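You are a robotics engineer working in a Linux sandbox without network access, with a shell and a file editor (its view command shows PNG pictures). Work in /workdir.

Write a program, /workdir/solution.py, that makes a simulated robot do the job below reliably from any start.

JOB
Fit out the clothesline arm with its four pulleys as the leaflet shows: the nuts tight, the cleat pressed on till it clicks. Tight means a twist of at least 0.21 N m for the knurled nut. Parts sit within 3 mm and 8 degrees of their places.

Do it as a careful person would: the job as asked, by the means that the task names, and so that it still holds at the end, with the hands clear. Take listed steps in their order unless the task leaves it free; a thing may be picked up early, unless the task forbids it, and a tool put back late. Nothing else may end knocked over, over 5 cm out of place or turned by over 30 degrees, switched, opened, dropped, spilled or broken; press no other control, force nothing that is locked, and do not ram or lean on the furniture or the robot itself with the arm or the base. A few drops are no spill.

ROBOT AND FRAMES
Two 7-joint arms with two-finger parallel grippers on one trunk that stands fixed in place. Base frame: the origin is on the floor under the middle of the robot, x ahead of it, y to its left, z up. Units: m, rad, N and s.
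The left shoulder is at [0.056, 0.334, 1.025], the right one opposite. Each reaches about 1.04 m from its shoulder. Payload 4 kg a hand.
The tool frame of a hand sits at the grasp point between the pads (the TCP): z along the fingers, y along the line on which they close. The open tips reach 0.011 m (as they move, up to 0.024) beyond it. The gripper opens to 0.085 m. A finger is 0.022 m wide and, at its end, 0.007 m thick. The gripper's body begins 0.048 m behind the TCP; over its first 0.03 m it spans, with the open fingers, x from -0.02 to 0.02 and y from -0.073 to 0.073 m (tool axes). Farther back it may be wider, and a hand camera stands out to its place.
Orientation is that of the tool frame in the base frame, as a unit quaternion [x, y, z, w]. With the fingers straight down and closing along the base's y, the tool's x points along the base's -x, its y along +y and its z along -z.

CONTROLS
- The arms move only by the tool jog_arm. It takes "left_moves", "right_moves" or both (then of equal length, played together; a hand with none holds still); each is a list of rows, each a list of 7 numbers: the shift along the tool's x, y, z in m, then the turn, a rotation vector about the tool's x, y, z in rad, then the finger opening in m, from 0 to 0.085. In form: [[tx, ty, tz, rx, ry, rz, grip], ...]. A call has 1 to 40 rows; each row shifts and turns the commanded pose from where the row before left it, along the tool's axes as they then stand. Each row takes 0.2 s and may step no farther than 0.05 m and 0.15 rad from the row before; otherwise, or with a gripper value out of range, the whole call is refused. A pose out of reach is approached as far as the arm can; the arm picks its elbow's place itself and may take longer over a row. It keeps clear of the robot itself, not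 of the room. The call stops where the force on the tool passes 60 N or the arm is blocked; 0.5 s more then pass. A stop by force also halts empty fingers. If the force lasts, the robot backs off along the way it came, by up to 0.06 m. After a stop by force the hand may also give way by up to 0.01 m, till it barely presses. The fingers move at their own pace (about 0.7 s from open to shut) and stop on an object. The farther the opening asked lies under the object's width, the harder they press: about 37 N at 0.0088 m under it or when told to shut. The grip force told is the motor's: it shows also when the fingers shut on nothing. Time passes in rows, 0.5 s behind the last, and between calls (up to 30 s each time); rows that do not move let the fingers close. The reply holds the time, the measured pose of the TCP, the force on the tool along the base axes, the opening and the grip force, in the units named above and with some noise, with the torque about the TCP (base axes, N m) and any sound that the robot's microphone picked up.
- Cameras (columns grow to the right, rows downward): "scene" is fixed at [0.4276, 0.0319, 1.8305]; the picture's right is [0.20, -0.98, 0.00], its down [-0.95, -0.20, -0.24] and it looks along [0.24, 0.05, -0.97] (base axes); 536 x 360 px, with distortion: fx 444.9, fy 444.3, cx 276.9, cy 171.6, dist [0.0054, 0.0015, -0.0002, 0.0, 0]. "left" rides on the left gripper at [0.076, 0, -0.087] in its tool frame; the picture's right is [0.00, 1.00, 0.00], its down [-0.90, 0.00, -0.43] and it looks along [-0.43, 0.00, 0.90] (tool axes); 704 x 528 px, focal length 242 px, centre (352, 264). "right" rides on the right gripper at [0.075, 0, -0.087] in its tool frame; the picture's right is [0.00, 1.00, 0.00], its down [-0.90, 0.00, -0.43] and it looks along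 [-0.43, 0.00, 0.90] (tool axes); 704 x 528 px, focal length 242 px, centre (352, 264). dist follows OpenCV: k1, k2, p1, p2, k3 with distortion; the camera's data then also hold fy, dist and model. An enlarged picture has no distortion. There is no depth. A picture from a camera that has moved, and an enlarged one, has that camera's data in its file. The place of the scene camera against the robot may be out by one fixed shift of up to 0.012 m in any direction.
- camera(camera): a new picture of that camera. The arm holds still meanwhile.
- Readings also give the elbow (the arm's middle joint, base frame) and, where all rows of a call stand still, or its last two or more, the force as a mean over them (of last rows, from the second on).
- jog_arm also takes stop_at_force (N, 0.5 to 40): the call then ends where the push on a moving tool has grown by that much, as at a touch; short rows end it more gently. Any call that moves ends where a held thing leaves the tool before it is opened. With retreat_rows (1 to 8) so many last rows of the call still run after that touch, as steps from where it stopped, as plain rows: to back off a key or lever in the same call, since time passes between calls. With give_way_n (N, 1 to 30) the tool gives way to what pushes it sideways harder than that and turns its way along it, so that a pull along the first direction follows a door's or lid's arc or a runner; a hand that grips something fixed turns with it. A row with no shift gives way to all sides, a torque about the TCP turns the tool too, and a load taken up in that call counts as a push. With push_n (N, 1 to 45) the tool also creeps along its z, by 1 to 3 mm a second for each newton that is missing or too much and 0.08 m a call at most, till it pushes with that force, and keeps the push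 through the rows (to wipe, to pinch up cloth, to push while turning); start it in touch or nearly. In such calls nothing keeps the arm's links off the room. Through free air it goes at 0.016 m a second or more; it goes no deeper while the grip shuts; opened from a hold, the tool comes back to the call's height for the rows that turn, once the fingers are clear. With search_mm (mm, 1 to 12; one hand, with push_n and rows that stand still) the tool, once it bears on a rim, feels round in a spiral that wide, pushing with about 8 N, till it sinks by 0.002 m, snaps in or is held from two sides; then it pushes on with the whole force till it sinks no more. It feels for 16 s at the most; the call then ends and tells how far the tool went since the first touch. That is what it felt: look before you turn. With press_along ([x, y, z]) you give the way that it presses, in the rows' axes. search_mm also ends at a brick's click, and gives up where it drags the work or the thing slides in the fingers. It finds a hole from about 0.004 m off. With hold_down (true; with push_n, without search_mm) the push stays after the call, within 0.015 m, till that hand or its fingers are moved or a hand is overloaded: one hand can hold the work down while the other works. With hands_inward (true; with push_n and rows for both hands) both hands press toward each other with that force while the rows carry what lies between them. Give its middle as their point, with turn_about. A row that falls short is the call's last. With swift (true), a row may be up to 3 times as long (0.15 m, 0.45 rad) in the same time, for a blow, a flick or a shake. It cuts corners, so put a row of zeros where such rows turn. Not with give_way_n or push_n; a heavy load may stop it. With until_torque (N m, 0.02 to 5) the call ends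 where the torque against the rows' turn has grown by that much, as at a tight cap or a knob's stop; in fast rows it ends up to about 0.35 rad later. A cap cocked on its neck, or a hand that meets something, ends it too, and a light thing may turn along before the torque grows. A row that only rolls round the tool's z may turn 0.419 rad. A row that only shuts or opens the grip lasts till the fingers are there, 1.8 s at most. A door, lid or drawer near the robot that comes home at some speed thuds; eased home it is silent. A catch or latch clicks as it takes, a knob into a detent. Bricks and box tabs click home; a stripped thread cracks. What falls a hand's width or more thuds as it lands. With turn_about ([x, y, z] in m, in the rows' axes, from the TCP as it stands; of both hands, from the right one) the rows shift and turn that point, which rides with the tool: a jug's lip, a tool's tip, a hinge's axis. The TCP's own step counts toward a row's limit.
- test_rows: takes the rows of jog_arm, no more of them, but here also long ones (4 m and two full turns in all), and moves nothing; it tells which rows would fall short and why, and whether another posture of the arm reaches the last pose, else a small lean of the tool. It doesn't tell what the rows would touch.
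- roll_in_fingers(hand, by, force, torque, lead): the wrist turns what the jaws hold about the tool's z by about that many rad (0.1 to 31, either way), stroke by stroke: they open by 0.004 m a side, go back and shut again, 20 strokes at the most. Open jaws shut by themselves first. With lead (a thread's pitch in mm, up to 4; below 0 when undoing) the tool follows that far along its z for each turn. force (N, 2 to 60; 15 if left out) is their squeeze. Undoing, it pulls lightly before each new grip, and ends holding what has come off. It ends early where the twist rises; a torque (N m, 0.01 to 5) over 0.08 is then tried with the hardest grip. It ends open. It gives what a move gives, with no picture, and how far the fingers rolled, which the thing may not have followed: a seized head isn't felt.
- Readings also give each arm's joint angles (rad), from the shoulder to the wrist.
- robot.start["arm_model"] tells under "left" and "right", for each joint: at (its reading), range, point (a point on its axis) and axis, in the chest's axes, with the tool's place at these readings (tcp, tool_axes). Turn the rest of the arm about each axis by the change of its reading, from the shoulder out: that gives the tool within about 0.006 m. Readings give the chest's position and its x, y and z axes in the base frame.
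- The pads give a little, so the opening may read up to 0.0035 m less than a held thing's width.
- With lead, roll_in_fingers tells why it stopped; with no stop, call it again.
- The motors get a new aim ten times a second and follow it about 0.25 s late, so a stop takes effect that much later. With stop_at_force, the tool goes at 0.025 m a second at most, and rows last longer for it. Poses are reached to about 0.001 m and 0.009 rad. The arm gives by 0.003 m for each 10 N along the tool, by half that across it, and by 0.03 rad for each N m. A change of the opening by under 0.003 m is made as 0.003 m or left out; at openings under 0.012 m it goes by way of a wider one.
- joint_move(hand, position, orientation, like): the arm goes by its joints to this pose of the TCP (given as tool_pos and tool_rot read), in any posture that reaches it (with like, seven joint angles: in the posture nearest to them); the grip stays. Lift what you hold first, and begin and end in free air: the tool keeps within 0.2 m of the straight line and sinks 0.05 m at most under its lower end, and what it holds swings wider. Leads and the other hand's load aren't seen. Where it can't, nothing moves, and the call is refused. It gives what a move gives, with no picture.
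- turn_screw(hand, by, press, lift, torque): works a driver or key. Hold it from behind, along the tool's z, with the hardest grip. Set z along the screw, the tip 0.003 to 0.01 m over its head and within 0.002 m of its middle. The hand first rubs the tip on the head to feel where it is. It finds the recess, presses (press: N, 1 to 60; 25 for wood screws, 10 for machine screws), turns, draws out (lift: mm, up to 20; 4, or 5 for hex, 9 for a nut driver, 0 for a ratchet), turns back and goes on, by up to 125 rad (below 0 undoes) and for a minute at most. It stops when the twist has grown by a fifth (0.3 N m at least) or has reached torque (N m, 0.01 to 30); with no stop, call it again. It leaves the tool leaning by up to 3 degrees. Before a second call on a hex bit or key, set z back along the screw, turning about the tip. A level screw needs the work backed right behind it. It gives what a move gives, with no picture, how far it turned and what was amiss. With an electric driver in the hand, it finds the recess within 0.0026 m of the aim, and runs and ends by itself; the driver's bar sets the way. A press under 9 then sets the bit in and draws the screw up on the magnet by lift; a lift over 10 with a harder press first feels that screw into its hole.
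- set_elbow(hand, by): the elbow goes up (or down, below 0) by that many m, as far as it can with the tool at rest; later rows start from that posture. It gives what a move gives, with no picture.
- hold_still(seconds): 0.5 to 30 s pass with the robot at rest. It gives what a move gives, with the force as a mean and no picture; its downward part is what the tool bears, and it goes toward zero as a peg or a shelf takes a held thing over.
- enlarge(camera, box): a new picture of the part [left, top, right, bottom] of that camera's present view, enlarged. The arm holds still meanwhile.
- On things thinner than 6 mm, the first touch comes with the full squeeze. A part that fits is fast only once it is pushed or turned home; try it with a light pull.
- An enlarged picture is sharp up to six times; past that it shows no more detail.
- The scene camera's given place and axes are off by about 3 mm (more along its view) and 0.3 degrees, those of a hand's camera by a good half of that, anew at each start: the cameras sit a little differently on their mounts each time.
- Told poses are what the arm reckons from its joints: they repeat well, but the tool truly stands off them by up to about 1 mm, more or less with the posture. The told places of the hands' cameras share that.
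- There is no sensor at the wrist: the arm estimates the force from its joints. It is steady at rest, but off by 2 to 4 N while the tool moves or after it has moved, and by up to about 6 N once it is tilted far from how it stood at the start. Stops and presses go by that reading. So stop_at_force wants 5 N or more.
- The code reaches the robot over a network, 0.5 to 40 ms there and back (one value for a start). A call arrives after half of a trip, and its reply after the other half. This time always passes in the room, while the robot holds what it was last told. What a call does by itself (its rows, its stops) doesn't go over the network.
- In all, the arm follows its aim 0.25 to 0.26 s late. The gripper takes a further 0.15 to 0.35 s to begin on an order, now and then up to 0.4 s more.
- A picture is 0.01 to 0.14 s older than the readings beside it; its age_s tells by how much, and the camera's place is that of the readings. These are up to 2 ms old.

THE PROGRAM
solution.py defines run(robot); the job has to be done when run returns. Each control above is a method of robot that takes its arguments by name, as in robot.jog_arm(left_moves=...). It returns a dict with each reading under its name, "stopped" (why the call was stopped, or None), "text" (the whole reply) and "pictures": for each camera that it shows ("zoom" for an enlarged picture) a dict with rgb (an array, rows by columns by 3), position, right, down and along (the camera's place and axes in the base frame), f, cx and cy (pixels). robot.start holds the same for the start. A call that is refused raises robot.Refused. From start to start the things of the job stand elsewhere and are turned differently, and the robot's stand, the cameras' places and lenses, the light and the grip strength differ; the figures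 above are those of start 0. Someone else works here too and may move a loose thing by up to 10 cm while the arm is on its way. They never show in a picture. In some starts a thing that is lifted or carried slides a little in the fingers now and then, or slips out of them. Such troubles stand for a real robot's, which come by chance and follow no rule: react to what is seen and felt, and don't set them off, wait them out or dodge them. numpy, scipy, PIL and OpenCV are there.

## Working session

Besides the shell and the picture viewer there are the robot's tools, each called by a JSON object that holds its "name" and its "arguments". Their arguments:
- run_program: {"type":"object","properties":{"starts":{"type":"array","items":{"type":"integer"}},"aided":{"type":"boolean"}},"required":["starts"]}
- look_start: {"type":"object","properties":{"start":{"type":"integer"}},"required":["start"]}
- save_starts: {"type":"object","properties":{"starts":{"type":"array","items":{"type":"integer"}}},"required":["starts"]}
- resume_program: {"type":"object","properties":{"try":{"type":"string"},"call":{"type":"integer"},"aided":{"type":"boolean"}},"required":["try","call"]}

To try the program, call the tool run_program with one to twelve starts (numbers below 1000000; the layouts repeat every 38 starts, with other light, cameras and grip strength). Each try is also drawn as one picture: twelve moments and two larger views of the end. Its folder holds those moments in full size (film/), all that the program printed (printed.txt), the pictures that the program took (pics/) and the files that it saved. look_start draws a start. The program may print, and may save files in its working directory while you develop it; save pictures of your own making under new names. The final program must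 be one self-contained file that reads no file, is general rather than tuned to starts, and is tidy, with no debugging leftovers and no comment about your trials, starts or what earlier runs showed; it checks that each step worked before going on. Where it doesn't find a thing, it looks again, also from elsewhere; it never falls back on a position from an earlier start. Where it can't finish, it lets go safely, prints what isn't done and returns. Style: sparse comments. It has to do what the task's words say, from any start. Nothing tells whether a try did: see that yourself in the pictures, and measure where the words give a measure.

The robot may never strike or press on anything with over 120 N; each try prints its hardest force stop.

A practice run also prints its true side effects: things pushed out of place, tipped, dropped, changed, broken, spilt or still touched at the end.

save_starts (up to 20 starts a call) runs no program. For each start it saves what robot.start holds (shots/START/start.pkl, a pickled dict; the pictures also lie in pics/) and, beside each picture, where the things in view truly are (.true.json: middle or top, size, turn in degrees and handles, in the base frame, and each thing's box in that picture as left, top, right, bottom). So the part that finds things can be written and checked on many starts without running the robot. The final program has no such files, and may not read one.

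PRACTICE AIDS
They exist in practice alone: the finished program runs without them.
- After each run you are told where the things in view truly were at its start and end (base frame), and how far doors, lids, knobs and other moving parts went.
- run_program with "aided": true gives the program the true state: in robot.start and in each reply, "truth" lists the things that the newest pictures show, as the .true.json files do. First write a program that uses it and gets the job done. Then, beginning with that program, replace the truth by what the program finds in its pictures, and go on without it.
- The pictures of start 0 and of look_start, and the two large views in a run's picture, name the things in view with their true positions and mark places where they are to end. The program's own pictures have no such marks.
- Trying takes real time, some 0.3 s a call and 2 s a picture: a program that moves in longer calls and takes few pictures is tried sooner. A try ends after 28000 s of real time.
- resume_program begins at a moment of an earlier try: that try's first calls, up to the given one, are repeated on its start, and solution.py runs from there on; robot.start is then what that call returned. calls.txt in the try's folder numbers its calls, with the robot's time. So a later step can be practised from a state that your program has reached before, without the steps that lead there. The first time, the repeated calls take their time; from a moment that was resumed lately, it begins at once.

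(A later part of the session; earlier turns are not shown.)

```bash
cd /workdir/dev; sed -n 420,650p p3_job.py; cat hooks.py; cat x13.py
```

```text
    # ------------------------------------------------------------ mounting

    def thread_on(self, hand, place, azimuth):
        """Lowers the load onto its post till it meets something; returns the tool's pose at the seat."""
        kind = hand.held.kind
        for aside in np.array([0, 0.8, -0.8, 0, 1.6, -1.6]) * MM:
            height = self.carrying_height(hand)
            pose = tool_pose_for(hand.held, self.seat(kind, place), azimuth)
            hand.travel(pose.at(height).shifted(-0.075 * pose.heading), height, 0.03)
            post = self.sight_post(hand, place)
            if post is None or norm(post.pos - self.post(place).pos) > 5 * MM:
                raise Trouble("the clothesline arm is not where it was")
            self.rail.pos += flat(post.pos - self.post(place).pos)
            seat = self.seat(kind, place)
            hand.check_hold()
            hover = (post.pos[2] - seat.foot[2] + 4 * MM) * UP
            hand.travel(tool_pose_for(hand.held, seat, azimuth).shifted(hover), height, 0.025)
            hand.check_hold()
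            pose = tool_pose_for(hand.held, seat, azimuth).shifted(aside * pose.heading)
            hand.move(pose.at(hand.aim.pos[2] - MM))
            gap = hand.lower(pose, 6)
            print(kind.name, place, "gap", round(gap / MM, 1), "entry", (hand.pose.pos - pose.pos) / MM)
            if gap < -4 * MM:
                raise Trouble(f"the {kind.name} found no seat")
            if gap < ENTERED[kind] or not hand.loaded:
                return pose
        raise Trouble(f"the {kind.name} does not go onto its post")

    def push_home(self, hand, kind, place, above, firmly):
        """Presses on the part with both fingertips; returns the hand and how far above its seat it ends."""
        seat, width = self.seat(kind, place), PUSHING_WIDTH[kind]
        top = seat.foot + FLANGE * UP if kind is BUSH else seat.pos
        plans = []
        for other in self.hands:
            for lean in LEANS:
                axes = tool_axes(other.bearing(top), lean)
                touching = (-11 * MM if lean else 0, 0, fingertip(width))
                pose = Pose(top - axes @ touching, axes)
                if other.span(pose.shifted(0.02 * UP)) < REACH + 5 * MM:
                    plans.append((lean + 0.01 * (other is not hand), other, pose))
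        if not plans:
            raise Trouble(f"the {kind.name} is out of reach")
        _, hand, pose = min(plans, key=lambda plan: plan[0])
        self.use(hand).set_grip(width)
        hand.travel(pose.shifted((max(above, 0) + 5 * MM) * UP), HOVER)
        gap = hand.press(pose, 36)
        if firmly and not self.is_home(kind, gap):
            gap = hand.bear_down(pose, 48)
        hand.rise(HOVER)
        return hand, gap

    def is_home(self, kind, gap):
        return any(hand.clicks for hand in self.hands) if kind is CLEAT else gap < 1.3 * MM

    def see_home(self, hand, kind, place, gap):
        """Makes sure that the part is on its post and right down; gap is what the hand has felt."""
        for attempt in range(5):
            found = self.sight_part(hand, kind, place) or self.sight_part(self.stand_over(place, hand), kind, place)
            if found is None:
                raise Trouble(f"the {kind.name} is not on its post")
            above = found.pos[2] - self.seat(kind, place).pos[2]
            print("above", round(above / MM, 1), "gap", round(gap / MM, 1))
            if above < 4 * MM and self.is_home(kind, gap):
                return
            if kind is NUT or attempt == 4:
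                raise Unfinished(f"the {kind.name} does not go home")
            hand, gap = self.push_home(hand, kind, place, max(above, gap), firmly=attempt > 0)

    def mount(self, plan, place):
        hand, kind = plan.hand, plan.thing.kind
        for other in self.hands:
            other.clicks = 0
        pose = self.thread_on(hand, place, plan.put)
        if kind is NUT:
            self.run_down(hand, place)
            return self.tighten(hand, place)
        if kind is CLEAT and not hand.clicks:
            hand.press(pose, 32)
        gap = hand.pose.pos[2] - pose.pos[2]
        self.let_go(hand)
        return self.see_home(hand, kind, place, gap)

    def run_down(self, hand, place):
        """Spins the nut most of the way down in long strokes."""
        firm, slack = NUT.width - 3 * MM, NUT.width + 8 * MM
        to_go = 2 * np.pi * (STUD.height + NUT.height - NUT.seat - 1.6 * MM) / PITCH
        stroke = STROKE / 2 + wrap(hand.aim.angles[0] - hand.bearing(self.post(place).pos))
        hand.held = None
        while to_go > 1:
            stroke = min(stroke, to_go)
            to_go -= stroke
            back = min(STROKE, max(to_go, 3.0))
            rows = ([[0, 0, 0, 0, 0, 0, firm], [0, 0, PITCH * stroke / (2 * np.pi), 0, 0, 0, firm]]
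                    + hand.turn_rows(stroke, firm) + [[0, 0, 0, 0, 0, 0, slack]] + hand.turn_rows(-back, slack))
            hand.grip = slack
            if hand.jog(rows)["stopped"]:
                break
            stroke = back

    def tighten(self, hand, place):
        """Turns the nut between the jaws on till it takes the torque."""
        for _ in range(5):
            reply = hand.roll_in_fingers(by=31, lead=PITCH / MM, torque=NUT_TORQUE)
            tight = "torque asked" in (reply["stopped"] or "")
            if tight:
                break
        hand.rise(HOVER)
        self.see_home(hand, NUT, place, 0.0)
        if not tight:
            raise Unfinished("a nut does not come tight")

    def take_up_again(self, kind, place):
        """Finishes a part that is on its post already; False if there is none."""
        hand = self.stand_over(place, self.left)
        found = self.sight_part(hand, kind, place)
        if found is None:
            return False
        if kind is NUT:
            nut = upright(NUT, found.pos)
            plan = self.plan_grip(nut, place, (0.0,))
            self.grip(plan.hand, nut, plan.take, 0.0, NUT.width)
            self.tighten(plan.hand, place)
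        else:
            self.see_home(hand, kind, place, 2 * MM)
        return True

    # ------------------------------------------------------------ the steps

    def bring_rail_near(self):
        """Drags the rail closer if some stud is out of reach for an upright hand."""
        studs = np.array([self.post(place).foot for place in range(4)])

        def farthest(shift):
            return np.min([np.linalg.norm((studs + shift - hand.shoulder)[:, :2], axis=1)
                           for hand in self.hands], axis=0).max()

        if farthest(np.zeros(3)) < 0.695:
            return
        corners = np.array([self.rail.point(x, y, -TUBE.height) for x, half in ((-0.056, 0.045), (0.313, 0.029))
                            for y in (-half, 0, half)])

        def cost(shift):
            swept = corners + np.linspace(0.3, 1, 5)[:, None, None] * shift
            room = min((tray.distance(swept).min() for tray in self.trays), default=1.0)
            return norm(shift) + 30 * max(0, farthest(shift) - 0.68) + 5 * max(0, 8 * MM - room)

        shift = min((np.array([x, y, 0]) * MM for x in range(-160, 1, 5) for y in range(-60, 61, 5)), key=cost)
        handle = ([self.post(1)] + [self.seat(kind, 1) for kind, place in self.fitted if place == 1])[-1]
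        plan = self.plan_grip(handle, 1, LEANS)
        hand = plan.hand
        self.grip(hand, handle, plan.take, plan.lean, plan.width)
        hand.move(hand.aim.shifted(shift), step=0.008)
        self.let_go(hand)
        self.find_rail()

    def try_to_fit(self, kind, place):
        self.bring_rail_near()
        if not self.parts(kind):
            raise Trouble(f"no loose {kind.name} is in sight")
        seat, obstacles = self.seat(kind, place), self.obstacles(but_place=place)

        def direct(parts):
            return [plan for hand in self.hands for thing in parts
                    for plan in plan_move(hand, thing, seat, obstacles, (0.0,) if kind is NUT else LEANS)]

        plans = direct(self.parts(kind))
        if not plans:
            spot = self.spare_spot(kind)
            plans = [plan for hand in self.hands for thing in self.parts(kind) for crosswise in {False, kind is GUARD}
                     for plan in plan_move(hand, thing, spot, self.obstacles(), LEANS, crosswise)]
            if not plans or not direct([spot]):
                raise Trouble(f"no {kind.name} can be brought to its place")
            plan = min(plans, key=lambda plan: plan.cost)
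            self.take(plan)
            self.put_down(plan.hand, spot, plan.put)
            plans = direct([spot])
        plan = min(plans, key=lambda plan: plan.cost)
        self.take(plan)
        self.mount(plan, place)

    def free_hands(self):
        """Puts back what is still held and lifts the hands off the work."""
        for hand in self.hands:
            if hand.held is not None or hand.pose.pos[2] < HOVER - 5 * MM:
                self.mishap = at_height(hand.pose.pos, TABLE)
            if hand.loaded:
                with suppress(Trouble):
                    self.put_down(hand, *self.source)
            if not hand.loaded:
                hand.held = None
            hand.rise(HOVER)
            hand.unbend()

    def fit(self, kind, place):
        for attempts_left in range(5, -1, -1):
            try:
                if attempts_left == 5:
                    self.try_to_fit(kind, place)
                else:
                    self.find_rail()
                    if not self.take_up_again(kind, place):
                        self.round_up(kind)
                        self.try_to_fit(kind, place)
                self.fitted.append((kind, place))
                return
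            except Trouble as trouble:
                if not attempts_left:
                    raise Unfinished(trouble) from trouble
                print(f"{trouble}; trying again")
                self.free_hands()


def run(robot):
    job = Job(robot)
    steps = [(kind, place) for kind in PARTS for place in places_of(kind)]
    try:
        job.get_ready()
        for kind, place in steps:
            job.fit(kind, place)
    except (Trouble, Unfinished, robot.Refused) as reason:
        missing = ", ".join(f"{kind.name} {place + 1}" for kind, place in steps if (kind, place) not in job.fitted)
        print(f"Stopped: {reason}. Not fitted: {missing}.")
    job.free_hands()
    for hand in job.hands:
        hand.rise(HOVER + 0.08)


# ---- development hooks
import pickle, time
np.set_printoptions(precision=2, suppress=True, linewidth=220)
LOG = []; T0 = time.time()
class Spy:
    def __init__(s, robot):
        s.r = robot; s.start = robot.start; s.Refused = robot.Refused; s.n = 0; s.last = robot.start; s.truth = robot.start.get('truth')
    def __getattr__(s, name):
        f = getattr(s.r, name)
        def call(**k):
            r = f(**k); s.n += 1; s.last = r; s.clock = r['clock'] if 'clock' in r else s.__dict__.get('clock', 0)
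            if r.get('truth'): s.truth = r['truth']
            if name not in ('enlarge', 'camera'):
                side = k.get('hand') or ('left' if 'left_moves' in k else 'right')
                opts = {a: b for a, b in k.items() if not a.endswith('_moves') and a != 'hand'}
                extra = [l for l in r['text'].split('\n') if l and not l.startswith(('left_', 'right_', 'chest', 'clock', 'left joints', 'right joints', 'truth'))]
                note(f"  #{s.n} {name[:4]} {side[0]} n{len(k.get(side + '_moves', []))} t{r['clock']} r{time.time() - T0:.0f} p{np.array(r[side + '_tool_pos']) * 1e3} w{r[side + '_grip_width'] * 1e3:.1f} F{np.array(r[side + '_ft_force'])} T{np.array(r[side + '_ft_torque'])} q6 {r[side + '_joint angles'][5]:.2f} q7 {r[side + '_joint angles'][6]:.2f} {opts or ''} {(r['stopped'] or '')[:90]} {[l[:200] for l in extra if l != r['stopped']] or ''}")
            return r
        return call
NOTES = []
def note(*a):
    NOTES.append(' '.join(str(x) for x in a))
def tell(t):
    tilt = np.degrees(np.arccos(np.clip(abs(t.rot[2, 2]), -1, 1)))
    return f"{t.kind.name} {t.pos * 1e3} yaw {np.degrees(t.yaw):.1f} tilt {tilt:.1f} s{t.score:.2f}"
_look = Hand.look
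def look(self, point, radius):
    v = _look(self, point, radius); v.n = SPY.n
    LOG.append(dict(what='view', n=v.n, side=self.side, pos=v.pos, rot=v.rot, f=v.f, centre=v.centre, tpos=self.pose.pos, trot=self.pose.rot, width=self.width, truth=SPY.truth))
    return v
Hand.look = look
_refine = refine
def refine(view, thing, loose, *a, **k):
    out = _refine(view, thing, loose, *a, **k)
    LOG.append(dict(what='fit', n=view.n, kind=thing.kind.name, pos0=thing.pos, rot0=thing.rot, pos=out.pos, rot=out.rot, score=out.score, loose=loose))
    note(f"    @{view.n} fit {tell(out)} d{(out.pos - thing.pos) * 1e3} from s{thing.score:.2f}")
    return out
_calibrate = calibrate
def calibrate(hand, target):
    ok = _calibrate(hand, target)
    note('CAL', hand.side, ok, (hand.lens - LENS) * 1e3, Rotation.from_matrix(LENS_AXES.T @ hand.lens_axes).as_rotvec() * 1e3)
    return ok
_run = run
def run(robot):
    global SPY
    SPY = Spy(robot)
    t0 = time.process_time()
    try:
        (DEV or _run)(SPY)
    except Exception:
        import traceback; print(traceback.format_exc()[-900:]); note(traceback.format_exc())
    note('cpu', time.process_time() - t0)
    note('TRUTH', [(t['name'][-6:], [int(round(c * 1e3)) for c in t['centre']], t['tilt']) for t in SPY.truth or []])
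    open('notes.txt', 'w').write('\n'.join(NOTES) + '\n')
    pickle.dump(LOG, open('log.pkl', 'wb'))
DEV = None
def near_truth_(p):
    return [(t['name'][-6:], [int(round(c * 1e3)) for c in t['centre']], t['yaw'], t['tilt']) for t in SPY.truth or [] if norm(flat(np.array(t['centre']) - p)) < 0.02]
def _wrap(name):
    f = getattr(Job, name)
    def g(self, *a, **k):
        txt = ' '.join(x.name if isinstance(x, Kind) else f"{x.hand.side} {tell(x.thing)} lean {x.lean:.2f} cross {x.crosswise} take {x.take:.2f} put {x.put:.2f} cost {x.cost:.1f}" if isinstance(x, Plan) else tell(x) if isinstance(x, Thing) else str(x) if isinstance(x, (int, float)) else '' for x in a)
        note(name.upper(), f'[{SPY.n}]', txt)
        if name == 'fit':
            LOG.append(dict(what='state', n=SPY.n, state=dump_state(self)))
        try:
            out = f(self, *a, **k)
        except Trouble as e:
            if not getattr(e, 'told', 0): note('TROUBLE', name, e); e.told = 1
            raise
        if name == 'take_stock': note('  stock', [(t.kind.name[0:2], int(t.pos[0] * 1e3), int(t.pos[1] * 1e3), int(t.score * 100)) for t in self.trays + self.loose])
        if name == 'find_rail': note('  rail', tell(self.rail))
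        if name == 'inspect':
            shape = (a[0], *FALLEN[a[0]]).index(out.kind); note('  shape', shape, 'floor', round(out.foot[2] * 1e3), near_truth_(out.pos))
            LOG.append(dict(what='fit', n=SPY.n, kind=(a[0].name, shape), pos=out.pos, rot=out.rot, score=out.score))
        if isinstance(out, Thing): note('  ->', tell(out), Rotation.from_matrix(out.rot).as_rotvec())
        return out
    setattr(Job, name, g)
def _wraph(name):
    f = getattr(Hand, name)
    def g(h, *a):
        before = h.held
        note(name.upper(), f'[{SPY.n}]')
        f(h, *a)
        if h.held is not before: note('  held' if name == 'note_hold' else 'SLID', h.held.kind.name, h.held.pos * 1e3, Pose(0, h.held.rot.T).angles, f's{h.held.score:.2f} w{h.width * 1e3:.1f} par', h.parallax * 1e3)
    setattr(Hand, name, g)
_wraph('note_hold'); _wraph('check_hold')
def dump_state(job):
    global T_
    T = lambda t: (t.kind.name, t.pos.tolist(), t.yaw)
    return dict(rail=T(job.rail), trays=[T(t) for t in job.trays], loose=[T(t) for t in job.loose], fitted=[(k.name, p) for k, p in job.fitted], cams=[(h.lens.tolist(), h.lens_axes.tolist(), {k: h.optics[k] for k in ('f', 'cx', 'cy')}) for h in job.hands])
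for _n in ('fit', 'take', 'mount', 'put_down', 'take_stock', 'find_rail', 'spare_spot', 'push_home', 'free_hands', 'sight_part', 'take_up_again', 'inspect', 'comb', 'lay_out', 'tip_up', 'stand_up', 'round_up'):
    _wrap(_n)
def print(*a):
    import builtins
    note('PRINT', *a)
    if len(a) == 1: builtins.print(*a)
def restore(robot, st):
    K = {k.name: k for k in (BUSH, PULLEY, GUARD, NUT, CLEAT, TRAY, TUBE)}
    T = lambda t: upright(K[t[0]], t[1], t[2], 0.8)
    robot.start = dict(robot.start)
    robot.start['pictures'] = {s: dict(c[2], rgb=np.zeros((528, 704, 3), np.uint8)) for s, c in zip(('left', 'right'), st['cams'])}
    job = Job(robot)
    job.rail = T(st['rail']); job.trays = [T(t) for t in st['trays']]; job.loose = [T(t) for t in st['loose']]
    job.fitted = [(K[k], p) for k, p in st['fitted']]
    for h, c in zip(job.hands, st['cams']):
        h.lens, h.lens_axes = np.array(c[0]), np.array(c[1]); h.grip = min(OPEN, h.width)
    return job
def exp(robot):
    import builtins
    job = Job(robot)
    job.get_ready()
    rng = np.random.default_rng(int(abs(job.rail.pos[0]) * 1e6))
    for kind in [BUSH, NUT, GUARD, CLEAT, PULLEY]:
        try:
            obstacles = job.obstacles()
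            plans = [p for h in job.hands for t in job.parts(kind) if job.floor(t.pos) > TABLE for p in plan_move(h, t, t, obstacles, LEANS)]
            if not plans: continue
            plan = min(plans, key=lambda p: p.cost)
            job.take(plan); hand = plan.hand
            height = job.carrying_height(hand)
            start = hand.aim
            target = job.rail.point(rng.uniform(0, 0.24)) - (0.09, 0, 0)
            way = flat(target - start.pos)
            w = min(OPEN, plan.width + 5 * MM)
            if kind in (GUARD, PULLEY):
                rows = hand.rows([start.at(height)] * 2 + [Pose(at_height(start.pos + way, height), start.rot)], 0.03)
                k = int(rng.integers(0, max(len(rows) - 3, 2)))
                rows = rows[:k + 3]
                for row in rows[k:]: row[6] = w
                hand.grip = w
                hand.jog(rows)
            else:
                p = at_height(start.pos + rng.uniform(0.2, 1) * way, 0.83)
                hand.travel(Pose(p, tool_axes(hand.bearing(p) + rng.uniform(-0.6, 0.6), plan.lean + 1.15)), 0.86)
                if kind is CLEAT: pass
                hand.set_grip(w)
            hand.width = 0
            job.free_hands()
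            hand.read(robot.hold_still(seconds=1))
            n0, t0 = SPY.n, SPY.clock
            for attempt in range(3):
                try:
                    job.round_up(kind)
                    if len(job.parts(kind)) == job.wanted(kind): break
                    builtins.print(' short')
                    job.stand_up(kind, job.inspect(kind, job.mishap, 0.085))
                    break
                except Trouble as e:
                    builtins.print(' ', e); job.free_hands()
            builtins.print(kind.name, n0, SPY.n, int(SPY.clock - t0), 's', len(job.parts(kind)), near_truth_(job.loose[-1].pos))
        except Trouble as e:
            builtins.print(kind.name, e); job.free_hands()
DEV = exp
```

```bash
cd /workdir/dev; cat p1_vision.py
```

```text
"""Fits out the clothesline arm: bushes, pulleys, guards, knurled nuts, then the cleat.

The clothesline arm is called the rail here, to tell it from the robot's arms. A thing's
pose is that of the middle of its top face; the jaws close along its y axis.
"""
import re
from contextlib import suppress
from dataclasses import dataclass, replace

import cv2
import numpy as np
from scipy.optimize import least_squares
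from scipy.spatial.transform import Rotation

MM = 1e-3
UP = np.array([0.0, 0.0, 1.0])
TABLE = 0.740
TRAY_FLOOR = 0.744


def wrap(angle, period=2 * np.pi):
    return (angle + period / 2) % period - period / 2


def turn(vector):
    return Rotation.from_rotvec(vector).as_matrix()


def norm(vector):
    return float(np.linalg.norm(vector))


def flat(vector):
    return np.array([vector[0], vector[1], 0.0])


def at_height(point, z):
    return np.array([point[0], point[1], z])


# ---------------------------------------------------------------- shapes

def ring(radius, z=0.0, count=48):
    """Edge samples as rows of point and tangent, with the face to their left; sizes in mm."""
    a = np.arange(count) * 2 * np.pi / count
    points = np.c_[radius * np.cos(a), radius * np.sin(a), np.full(count, z)]
    return np.c_[points * MM, -np.sin(a), np.cos(a), np.zeros(count)]


def hole(radius):
    return ring(radius) * (1, 1, 1, -1, -1, 1)


def line(start, end, z, spacing, least):
    start, end = np.array([*start, z], float), np.array([*end, z], float)
    count = max(least, int(norm(end - start) / spacing))
    share = (np.arange(count) + 1.0) / (count + 1)
    tangent = (end - start) / norm(end - start)
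    return np.c_[(start + np.outer(share, end - start)) * MM, np.tile(tangent, (count, 1))]


def path(corners, z=0.0, spacing=1.5, least=2):
    return np.vstack([line(a, b, z, spacing, least) for a, b in zip(corners, corners[1:])])


def mirrored(corners, z=0.0):
    """A path and its image across the x axis."""
    return np.vstack([path(corners, z), path([(x, -y) for x, y in corners], z)])


def outline(quarter, z=0.0, spacing=1.5, least=4):
    """A polygon that is symmetric about both axes, from its corners in the first quadrant."""
    half = list(quarter) + [(-x, y) for x, y in reversed(quarter)]
    return path(half + [(-x, -y) for x, y in half] + half[:1], z, spacing, least)


@dataclass(frozen=True, eq=False)
class Kind:
    name: str
    edges: np.ndarray
    height: float
    half: tuple            # half of the footprint along x and y
    period: float = 0.0    # turn after which it looks the same; 0 for round things
    colour: str = ""
    face: float = 0.0      # a radius on which the top face shows its colour
    width: float = 0.0     # between the jaws
    margin: float = 0.0    # of the open jaws, on each side
    tips: float = 0.0      # lowest point of the fingers above the foot
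    seat: float = 0.0      # top face above the table once it is mounted


BUSH = Kind("bush", np.vstack([hole(4.35), ring(6.2), ring(11, -17)]), 19 * MM,
            (11 * MM, 11 * MM), 0, "brass", 5.3 * MM, 14 * MM, 8 * MM, 4 * MM, 37 * MM)
PULLEY = Kind("pulley", np.vstack([hole(8.35), ring(26, count=96)]), 15 * MM,
              (27 * MM, 27 * MM), 0, "green", 17 * MM, 54 * MM, 5 * MM, 1.5 * MM, 35 * MM)
GUARD = Kind("guard", np.vstack([hole(4.6), outline([(12, 32.5)])]), 29 * MM,
             (12 * MM, 32.5 * MM), np.pi, "grey", 8 * MM, 65 * MM, 4 * MM, 13 * MM, 39.5 * MM)
NUT = Kind("nut", np.vstack([hole(4.35), ring(13.1)]), 16 * MM,
           (14 * MM, 14 * MM), 0, "grey", 9 * MM, 28 * MM, 6 * MM, 4 * MM, 55.5 * MM)
CLEAT = Kind("cleat", outline([(36, 4), (10, 8)], least=20), 23.5 * MM,
             (36 * MM, 8 * MM), np.pi, "red", 4 * MM, 19 * MM, 6 * MM, 9 * MM, 41.5 * MM)
PARTS = (BUSH, PULLEY, GUARD, NUT, CLEAT)


def lying(kind, height, half, width, tips, edges, period=2 * np.pi):
    """Sizes in mm; tips is the highest that the fingers may be."""
    return replace(kind, edges=np.vstack(edges), height=height * MM, half=(half[0] * MM, half[1] * MM),
                   width=width * MM, tips=tips * MM, period=period)


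# How a part may lie after a fall: on its side with its top toward x, or on its back.
FALLEN = {
    BUSH: [lying(BUSH, 21, (10, 11), 14, 4, [mirrored([(-10, 11), (-8, 11), (-8, 7), (8, 7)], -12),
                                             mirrored([(8, 0), (8, 5)], -11), mirrored([(-9, 0), (-9, 8)], -3)])],
    PULLEY: [],
    GUARD: [lying(GUARD, 24, (14.5, 32.5), 65, 15,
                  [mirrored([(14.5, 0), (14.5, 32.5), (-14.5, 32.5), (-14.5, 30), (12, 30), (12, 0)])]),
            lying(GUARD, 29, (12, 32.5), 65, 18,
                  [ring(4.6, -26.5), mirrored([(12, 0), (12, 30)], -26.5), mirrored([(-12, 0), (-12, 30)], -26.5),
                   mirrored([(-12, 30), (12, 30)]), mirrored([(-12, 32.5), (12, 32.5)])], np.pi)],
    NUT: [lying(NUT, 28, (8, 14), 28, 11, [mirrored([(8, 14), (-4, 14), (-4, 8), (-8, 8)], -14),
                                           mirrored([(8, 0), (8, 11)], -3), mirrored([(-4, 0), (-4, 11)], -3)]),
          lying(NUT, 16, (14, 14), 28, 6, [ring(5.2), ring(8), ring(13.1, -4)], 0)],
    CLEAT: [lying(CLEAT, 19, (11.75, 36), 72, 9, [mirrored([(-11.75, 0), (-11.75, 11), (3, 11)]),
                                                  mirrored([(3, 11), (7.75, 36), (11.75, 36), (11.75, 0)], -3.5)])],
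}

STUD = Kind("stud", np.vstack([ring(3), ring(4, -1)]), 47 * MM, (4 * MM, 4 * MM),
            width=8 * MM, margin=10 * MM, tips=21 * MM)
PEG = Kind("peg", np.vstack([outline([(3, 5)], 0, 0.5), outline([(4, 6)], -2, 0.5)]), 30 * MM,
           (4 * MM, 6 * MM), np.pi)
TRAY = Kind("tray", outline([(120, 110)], 0, 4), 12 * MM, (120 * MM, 110 * MM), np.pi)

# The rail's origin is the foot of the stud next to the wall plate; x points to its free end.
PLACES = np.array([0, 80, 160, 240, 295]) * MM
TUBE = Kind("tube", outline([(182, 28.5)], 0, 2), 18 * MM, (182 * MM, 29 * MM), np.pi)
TUBE_MIDDLE = 130 * MM


@dataclass(eq=False)
class Thing:
    kind: Kind
    pos: np.ndarray
    rot: np.ndarray
    score: float = 0.0

    @property
    def yaw(self):
        return float(np.arctan2(self.rot[1, 0], self.rot[0, 0]))

    @property
    def foot(self):
        return self.pos - self.kind.height * self.rot[:, 2]

    def point(self, x=0.0, y=0.0, z=0.0):
        return self.pos + self.rot @ (x, y, z)

    def overlap(self, others):
        """The share of its outline that runs in or along the others."""
        points = self.foot + self.kind.edges[:, :2] @ self.rot[:, :2].T + 3 * MM * UP
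        return np.mean(np.any([other.distance(points) < MM for other in others], axis=0))

    def distance(self, points):
        """From the block or cylinder that the thing fills down to the table; below 0 within."""
        local = (points - self.pos) @ self.rot
        if self.kind.period:
            out = np.abs(local[..., :2]) - self.kind.half
            side = np.linalg.norm(np.maximum(out, 0), axis=-1) + np.minimum(out.max(axis=-1), 0)
        else:
            side = np.linalg.norm(local[..., :2], axis=-1) - self.kind.half[0]
        return np.maximum(side, local[..., 2])


def upright(kind, pos, yaw=0.0, score=0.0):
    return Thing(kind, np.array(pos, float), turn(yaw * UP), score)


def block(top, half, yaw):
    return upright(Kind("block", None, top[2] - TABLE, half, np.pi), top, yaw)


# ---------------------------------------------------------------- vision

WIDE = (2.0, 1.4, 1.0, 0.6, 0.35)     # how far from the model edges are sought, in mm, round by round


class View:
    """A picture with the pose of the camera; the columns of rot are right, down and along."""

    def __init__(self, picture, pos, rot):
        self.rgb = picture["rgb"]
        self.image = cv2.GaussianBlur(np.sqrt(self.rgb.astype(np.float32) / 255 + 0.01), (0, 0), 0.9)
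        self.pos, self.rot = pos, rot
        self.f, self.centre = picture["f"], np.array([picture["cx"], picture["cy"]])
        self.size = np.array(self.rgb.shape[1::-1])

    def project(self, points):
        local = (points - self.pos) @ self.rot
        return self.centre + self.f * local[..., :2] / np.maximum(local[..., 2:], 1e-3)

    def inside(self, pixels, border=3):
        return np.all((pixels > border) & (pixels < self.size - 1 - border), axis=-1)

    def sample(self, pixels):
        pixels = np.clip(pixels, -5, 5000).astype(np.float32)
        return cv2.remap(self.image, pixels[..., 0], pixels[..., 1], cv2.INTER_LINEAR,
                         borderMode=cv2.BORDER_REPLICATE)

    def colour(self, points):
        return np.median(self.sample(self.project(points)[None])[0] ** 2, axis=0)

    def slopes(self, corner, shape, cell, z):
        """Edges on the level z as complex numbers of twice their direction, cell by cell."""
        x, y = (corner[i] + cell * np.arange(shape[i]) for i in (0, 1))
        pixels = self.project(np.stack(np.broadcast_arrays(x[:, None], y[None], z), -1))
        plan = self.sample(pixels)
        slope = (cv2.Sobel(plan, cv2.CV_32F, 0, 1) + 1j * cv2.Sobel(plan, cv2.CV_32F, 1, 0)) / 8
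        seen = self.inside(pixels)
        return (slope ** 2).sum(2) * seen, seen


def match(views, kind, centre, span, cell, yaws=(0.0,), count=1):
    """The best level poses within span of centre, by how well the pictures' edges agree."""
    pad = int(np.linalg.norm(kind.edges[:, :2], axis=1).max() / cell) + 2
    cells = (np.broadcast_to(span, 2) / cell).astype(int)
    shape = [cv2.getOptimalDFTSize(int(n)) for n in 2 * (cells + pad) + 1]
    corner = centre[:2] - (cells + pad) * cell
    levels = np.unique(kind.edges[:, 2])
    spectra = []
    for z in levels:
        fields = np.array([view.slopes(corner, shape, cell, centre[2] + z)[0] for view in views])
        strength = np.sqrt(np.abs(fields))
        field = np.mean(fields / (strength * (strength + 0.02) + 1e-9), axis=0)
        spectra.append(np.fft.fft2(field.astype(np.complex64)))
    best = np.full(2 * cells + 1, -1.0)
    best_yaw = np.zeros(best.shape)
    for yaw in yaws:
        total = 0
        for z, spectrum in zip(levels, spectra):
            edges = kind.edges[kind.edges[:, 2] == z]
            points = (edges[:, 0] + 1j * edges[:, 1]) * np.exp(1j * yaw) / cell
            pattern = np.zeros(shape, np.complex64)
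            np.add.at(pattern, (np.rint(points.real).astype(int), np.rint(points.imag).astype(int)),
                      -((edges[:, 3] + 1j * edges[:, 4]) * np.exp(1j * yaw)) ** 2)
            total = total + spectrum * np.conj(np.fft.fft2(pattern))
        score = np.fft.ifft2(total).real[pad:, pad:][:best.shape[0], :best.shape[1]] / len(kind.edges)
        best_yaw[score > best] = yaw
        best = np.maximum(best, score)
    found, apart = [], max(2, int(min(kind.half) / cell))
    for _ in range(count):
        i, j = np.unravel_index(best.argmax(), best.shape)
        pos = [*(corner + cell * (np.array([i, j]) + pad)), centre[2]]
        found.append(upright(kind, pos, best_yaw[i, j], float(best[i, j])))
        best[max(0, i - apart):i + apart + 1, max(0, j - apart):j + apart + 1] = -1
    return found


def right_colour(view, thing):
    kind = thing.kind
    face = view.colour(thing.pos + ring(kind.face / MM)[:, :3] @ thing.rot.T)
    bore = view.colour(thing.pos + ring(2.5)[:, :3] @ thing.rot.T)
    red, green, blue = face
    brass = red > 0.9 * green > 0.6 * red and (red > 1.5 * blue or bore[0] > 2 * bore[2])
    return {"brass": brass,
            "green": green > 1.25 * red and green > 1.1 * blue,
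            "red": red > 1.2 * green and red > 1.2 * blue and green < 1.4 * blue,
            "grey": face.max() < 1.4 * face.min() and bore.sum() < 0.85 * face.sum() and not brass}[kind.colour]


def trace(view, points, tangents, reach):
    """For each model point the first edge met on leaving the face: pixel, normal and strength."""
    pixels = view.project(points)
    along = view.project(points + 0.1 * MM * tangents) - pixels
    along /= np.linalg.norm(along, axis=1, keepdims=True)
    across = np.c_[-along[:, 1], along[:, 0]]
    width = max(2, int(reach * view.f / norm(points.mean(0) - view.pos)))
    steps = np.arange(-width - 2, width + 3)
    scan = pixels[:, None] + steps[None, :, None] * across[:, None]
    profile = sum(view.sample(scan + k * along[:, None]) for k in (-2, 0, 2)) / 3
    slope = np.linalg.norm(profile[:, 2:] - profile[:, :-2], axis=2)
    middle = slope[:, 1:-1]
    peaks = middle * ((middle >= slope[:, :-2]) & (middle >= slope[:, 2:]))
    belief = peaks ** 3 / (peaks ** 3 + 0.018 ** 3) * np.exp(-0.3 * (steps[2:-2] / width) ** 2)
    index = np.argmax(belief / (1 - 0.9 * belief) * np.cumprod(1 - 0.9 * belief, axis=1), axis=1)
    rows = np.arange(len(points))
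    a, b, c = (slope[rows, index + k] for k in range(3))
    offset = steps[index + 2] + np.clip(0.5 * (a - c) / np.minimum(a - 2 * b + c, -1e-6), -1, 1)
    return pixels + offset[:, None] * across, across, peaks[rows, index]


def in_sight(view, thing, hand):
    """Which edge samples neither the thing itself nor the fingers hide."""
    points = thing.pos + thing.kind.edges[:, :3] @ thing.rot.T
    rays = points[:, None] + np.linspace(0.004, 0.5, 60)[None, :, None] * (view.pos - points)[:, None]
    seen = view.inside(view.project(points), 6)
    if thing.kind in (BUSH, STUD, PEG):
        local = (rays - thing.pos) @ thing.rot
        core = {BUSH: 7.3, STUD: 3.0, PEG: 3.0}[thing.kind] * MM
        seen &= ~np.any((np.hypot(local[..., 0], local[..., 1]) < core) & (local[..., 2] < -0.3 * MM), axis=1)
    if hand is not None:
        seen &= ~np.any(hand.covers(rays), axis=1)
    return seen


def refine(view, thing, shift, tilt=(0, 0), hand=None, size=0.007, reaches=(1.0, 0.6, 0.35)):
    """Fits the thing's edges to the picture.

    shift (mm) and tilt (rad) tell how far the pose may be off along and about the thing's
    axes, size how far its apparent size may be. The result's score is the share of its edges
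    that the picture bears out.
    """
    loose = np.array([*np.multiply(shift, MM), *tilt, 0.03 if thing.kind.period else 0, size])
    free = loose > 0

    def posed(values, points):
        change = np.zeros(7)
        change[free] = values * loose[free]
        pose = Thing(thing.kind, thing.pos + thing.rot @ change[:3], thing.rot @ turn(change[3:6]))
        return pose, pose.pos + (1 + change[6]) * points @ pose.rot.T

    values, fit = np.zeros(free.sum()), thing
    to_mm = norm(thing.pos - view.pos) / view.f / MM
    for reach in reaches:
        edges = thing.kind.edges[in_sight(view, fit, hand)]
        if len(edges) < 0.3 * len(thing.kind.edges):
            return replace(fit, score=0.0)
        pixels, across, strength = trace(view, posed(values, edges[:, :3])[1], edges[:, 3:] @ fit.rot.T, reach * MM)
        weight = np.minimum(strength / 0.04, 1.0) * 40 / np.sqrt(len(edges))

        def gaps(values):
            return to_mm * np.sum((view.project(posed(values, edges[:, :3])[1]) - pixels) * across, axis=1)

        for _ in range(3):
            trust = weight / np.sqrt(1 + (gaps(values) / (0.3 * reach)) ** 2)
            values = least_squares(lambda v: np.r_[trust * gaps(v), v], values, method="lm").x
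        fit = posed(values, edges[:, :3])[0]
    close = np.abs(gaps(values)) < max(0.2, 0.8 * to_mm)
    fit.score = float(np.mean(close & (strength > 0.018)))
    return fit


def locate(view, thing, span, hand=None, swing=0.2):
    """The upright thing's exact pose, if it lies within span of where it is thought to be."""
    kind = thing.kind
    yaws = thing.yaw + (np.arange(-swing, swing + 0.01, 0.05) if kind.period else np.zeros(1))
    small = max(kind.half) < 10 * MM
    rough = match([view], kind, thing.pos, span, (0.25 if small else 0.5) * MM, yaws)[0]
    if small:
        return refine(view, rough, (1, 1, 0), hand=hand, size=0.03, reaches=(0.5, 0.35))
    return refine(view, rough, (2, 2, 0.5), hand=hand)


def all_yaws(kind, step):
    return np.arange(0, kind.period, step) if kind.period else (0.0,)


def scan_parts(view, centre, span):
    """The upright parts in a picture from high up."""
    found = []
    for kind in PARTS:
        top = at_height(centre, TRAY_FLOOR + kind.height)
        found += [thing for thing in match([view], kind, top, span, MM, all_yaws(kind, np.radians(4)), count=12)
                  if thing.score > 0.5 and right_colour(view, thing)]
    parts = []
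    for thing in sorted(found, key=lambda thing: -thing.score):
        if all(other.distance(thing.foot) > 0.5 * min(thing.kind.half) for other in parts):
            parts.append(thing)
    return parts


def scan_rail(view, centre, span, before=None):
    """The likeliest poses of the rail, each turned as it was before or else as its studs show."""
    posts = np.array([(x + dx * MM, dy * MM, z * MM) for x in PLACES[:4] for z in range(4, 31, 2)
                      for dx, dy in ((0, 0), (3, 0), (-3, 0), (0, 3), (0, -3))]).reshape(-1, 5, 3)

    def merit(rail):
        if before is not None:
            return np.cos(rail.yaw - before.yaw)
        return view.sample(view.project(rail.pos + posts @ rail.rot.T)).std(axis=1).mean()

    top = at_height(centre, TABLE + TUBE.height)
    tubes = match([view], TUBE, top, span, 2 * MM, all_yaws(TUBE, np.radians(1)), count=2)
    return [max((upright(TUBE, tube.point(-side * TUBE_MIDDLE), tube.yaw + (side < 0) * np.pi, tube.score)
                 for side in (1, -1)), key=merit) for tube in tubes if tube.score > 0.35]
```

```bash
cd /workdir; ls; ls -d */030* 2>/dev/null; D=$(ls -d */030*start2 | head -1); cat $D/printed.txt; grep -n -v '^    @' $D/notes.txt | grep -n -E 'TROUBLE|LAY_OUT|TIP_UP|STAND_UP|ROUND_UP|shape|FREE|Refused|join|left the tool' | cut -c1-220 | head -70
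```

```text
dev
mont.py
pics
runs
shots
solution.py
start0
runs/030_start0
runs/030_start12
runs/030_start2
runs/030_start4
runs/030_start5
runs/030_start8
  the right hand did not get there: stopped in row 3 (right hand): the held thing left the tool; the commanded pose is now the measured one
  the right hand did not get there: stopped in row 6 (right hand): the held thing left the tool; the commanded pose is now the measured one
  the bush was not gripped
bush 60 178 266 s 3 [('y bush', [553, 454, 753], -93.0, 0)]
  the left hand did not get there: out of reach
nut 190 243 118 s 4 [('ed nut', [473, -86, 748], -63.0, 0)]
e_hands
    hand.unbend()
    ~~~~~~~~~~~^^
  File "solution.py", line 679, in unbend
    self.read(self.robot.joint_move(hand=self.side, position=self.rest.pos.tolist(), like=self.usual_joints,
              ~~~~~~~~~~~~~~~~~~~~~^^^^^^^^^^^^^^^^^^^^^^^^^^^^^^^^^^^^^^^^^^^^^^^^^^^^^^^^^^^^^^^^^^^^^^^^^
                                    orientation=Rotation.from_matrix(self.rest.rot).as_quat().tolist()))
                                    ^^^^^^^^^^^^^^^^^^^^^^^^^^^^^^^^^^^^^^^^^^^^^^^^^^^^^^^^^^^^^^^^^^^
  File "solution.py", line 1371, in call
    r = f(**k); s.n += 1; s.last = r; s.clock = r['clock'] if 'clock' in r else s.__dict__.get('clock', 0)
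           ~~~~~~~~~~~~^^
Refused: it found no way there; nothing moved

50:77:FREE_HANDS [56] 
53:80:  #59 join l n0 t104.1 r114 p[379.4 500.  980.4] w19.6 F[ 1.2 -1.6  1.6] T[0.36 0.14 0.11] q6 1.16 q7 0.92 {'position': [0.38, 0.5, 0.98], 'like': [-0.026, 0.237, -0.527, 1.555, 0.12, 1.381, 2.632], 'orientation': 
55:82:ROUND_UP [60] bush
70:97:  shape 1 floor 744 [('y bush', [536, 169, 749], 141.0, 101)]
72:99:STAND_UP [72] bush bush [537.5 169.9 765. ] yaw 48.1 tilt 0.0 s0.62
76:103:LAY_OUT [74] right bush [537.5 169.9 765. ] yaw 48.1 tilt 0.0 s0.62 lean 0.05 cross False take 0.84 put 0.84 cost 0.3  0.6064933299167754
91:118:  shape 1 floor 740 [('y bush', [547, 6, 749], 130.0, 101)]
93:120:TIP_UP [88]  bush [548.3   6.6 761. ] yaw 34.4 tilt 0.0 s0.57 0.5999999999999999
99:126:  #93 jog_ r n18 t183.7 r199 p[557.6  14.1 809.1] w0.0 F[-0.2 -0.4  0.3] T[ 0.14 -0.08  0.02] q6 1.57 q7 -0.22  stopped in row 3 (right hand): the held thing left the tool; the commanded pose is now the 
100:127:TROUBLE put_down the right hand did not get there: stopped in row 3 (right hand): the held thing left the tool; the commanded pose is now the measured one
101:128:FREE_HANDS [93] 
103:130:ROUND_UP [94] bush
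119:146:  shape 1 floor 740 [('y bush', [532, -9, 748], -113.0, 102)]
121:148:STAND_UP [107] bush bush [533.1  -9.  761. ] yaw 6.9 tilt 0.0 s0.63
125:152:LAY_OUT [109] right bush [533.1  -9.  761. ] yaw 6.9 tilt 0.0 s0.63 lean 0.00 cross False take 0.12 put 0.12 cost 0.1  0.6967670825022039
139:166:  shape 1 floor 744 [('y bush', [538, 71, 748], -77.0, 102)]
141:168:TIP_UP [122]  bush [539.3  70.3 765. ] yaw 41.3 tilt 0.0 s0.60 0.72
148:175:  #128 jog_ r n18 t264.4 r302 p[546.5  76.6 827.8] w0.0 F[-0.1 -0.3 -0.3] T[-0.05 -0.16  0.11] q6 1.49 q7 -0.20  stopped in row 6 (right hand): the held thing left the tool; the commanded pose is now the 
149:176:TROUBLE put_down the right hand did not get there: stopped in row 6 (right hand): the held thing left the tool; the commanded pose is now the measured one
150:177:FREE_HANDS [128] 
152:179:ROUND_UP [129] bush
168:195:  shape 1 floor 740 [('y bush', [591, 101, 748], 160.0, 102)]
170:197:STAND_UP [142] bush bush [590.6  98.3 761. ] yaw -136.5 tilt 0.0 s0.62
174:201:LAY_OUT [144] right bush [590.6  98.3 761. ] yaw -136.5 tilt 0.0 s0.62 lean 0.00 cross False take 0.76 put 0.76 cost 0.0  0.6494990375332335
189:216:  shape 1 floor 740 [('y bush', [532, 29, 748], -103.0, 102)]
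191:218:LAY_OUT [158] left bush [533.3  26.9 761. ] yaw -40.3 tilt 0.0 s0.59 lean 0.00 cross False take -0.70 put -0.70 cost 0.0  0.6494990375332335
203:230:  shape 1 floor 744 [('y bush', [533, 28, 748], -25.0, 102)]
205:232:TIP_UP [169]  bush [534.   28.3 765. ] yaw 41.3 tilt 0.0 s0.58 0.7200000000000002
213:240:TROUBLE tip_up the bush was not gripped
214:241:FREE_HANDS [176] 
226:263:FREE_HANDS [186] 
229:266:  #189 join r n0 t396.5 r452 p[ 380.1 -500.1  980.4] w32.8 F[-0.1 -0.2 -0.7] T[ 0.   -0.14 -0.02] q6 1.11 q7 0.75 {'position': [0.38, -0.5, 0.98], 'like': [-0.131, 0.326, -0.775, 1.501, 0.229, 1.407, 2.487], 'ori
231:268:ROUND_UP [190] nut
238:275:  shape 2 floor 740 [('ed nut', [600, -154, 748], -90.0, 180)]
240:277:STAND_UP [196] nut nut [ 600.1 -153.6  756. ] yaw 0.0 tilt 0.0 s0.71
245:282:LAY_OUT [199] right nut [ 600.1 -153.6  756. ] yaw 0.0 tilt 0.0 s0.71 lean 0.00 cross False take 1.37 put 0.52 cost 0.2  -0.7936429706844186
258:295:  shape 2 floor 740 [('ed nut', [478, -94, 748], 146.0, 180)]
260:297:TIP_UP [211]  nut [477.  -93.3 756. ] yaw 0.0 tilt 0.0 s0.69 -0.7936429706844186
271:308:  #221 join l n0 t471.3 r531 p[379.9 500.4 979.9] w34.0 F[ 0.7 -0.2  1.2] T[ 0.04  0.07 -0.07] q6 1.16 q7 0.95 {'position': [0.38, 0.5, 0.98], 'like': [-0.026, 0.237, -0.527, 1.555, 0.12, 1.381, 2.632], 'orientat
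275:312:  shape 1 floor 740 [('ed nut', [474, -89, 754], -136.0, 90)]
277:314:TIP_UP [225]  nut [474.2 -89.1 768. ] yaw -47.2 tilt 0.0 s0.56 -0.8231853071795865
289:326:  #235 jog_ l n17 t501.8 r561 p[447.6  43.9 881.1] w34.0 F[-0.1  1.   1.2] T[-0.24 -0.02 -0.22] q6 0.83 q7 3.06   ['left hand out of reach, approached as far as the arm can: row 6 (row 6: joint 4, 5, 7 at its end
291:328:TROUBLE inspect the left hand did not get there: out of reach
292:329:FREE_HANDS [236] 
293:330:ROUND_UP [236] nut
301:338:  shape 0 floor 740 [('ed nut', [473, -86, 748], -63.0, 0)]
303:340:STAND_UP [243] nut nut [472.6 -85.9 756. ] yaw 0.0 tilt 0.0 s0.73
313:360:FREE_HANDS [251] 
318:365:    self.read(self.robot.joint_move(hand=self.side, position=self.rest.pos.tolist(), like=self.usual_joints,
328:375:    raise Refused(got["refused"])
329:376:Refused: it found no way there; nothing moved
344:391:    self.read(self.robot.joint_move(hand=self.side, position=self.rest.pos.tolist(), like=self.usual_joints,
354:401:    raise Refused(got["refused"])
355:402:Refused: it found no way there; nothing moved
```

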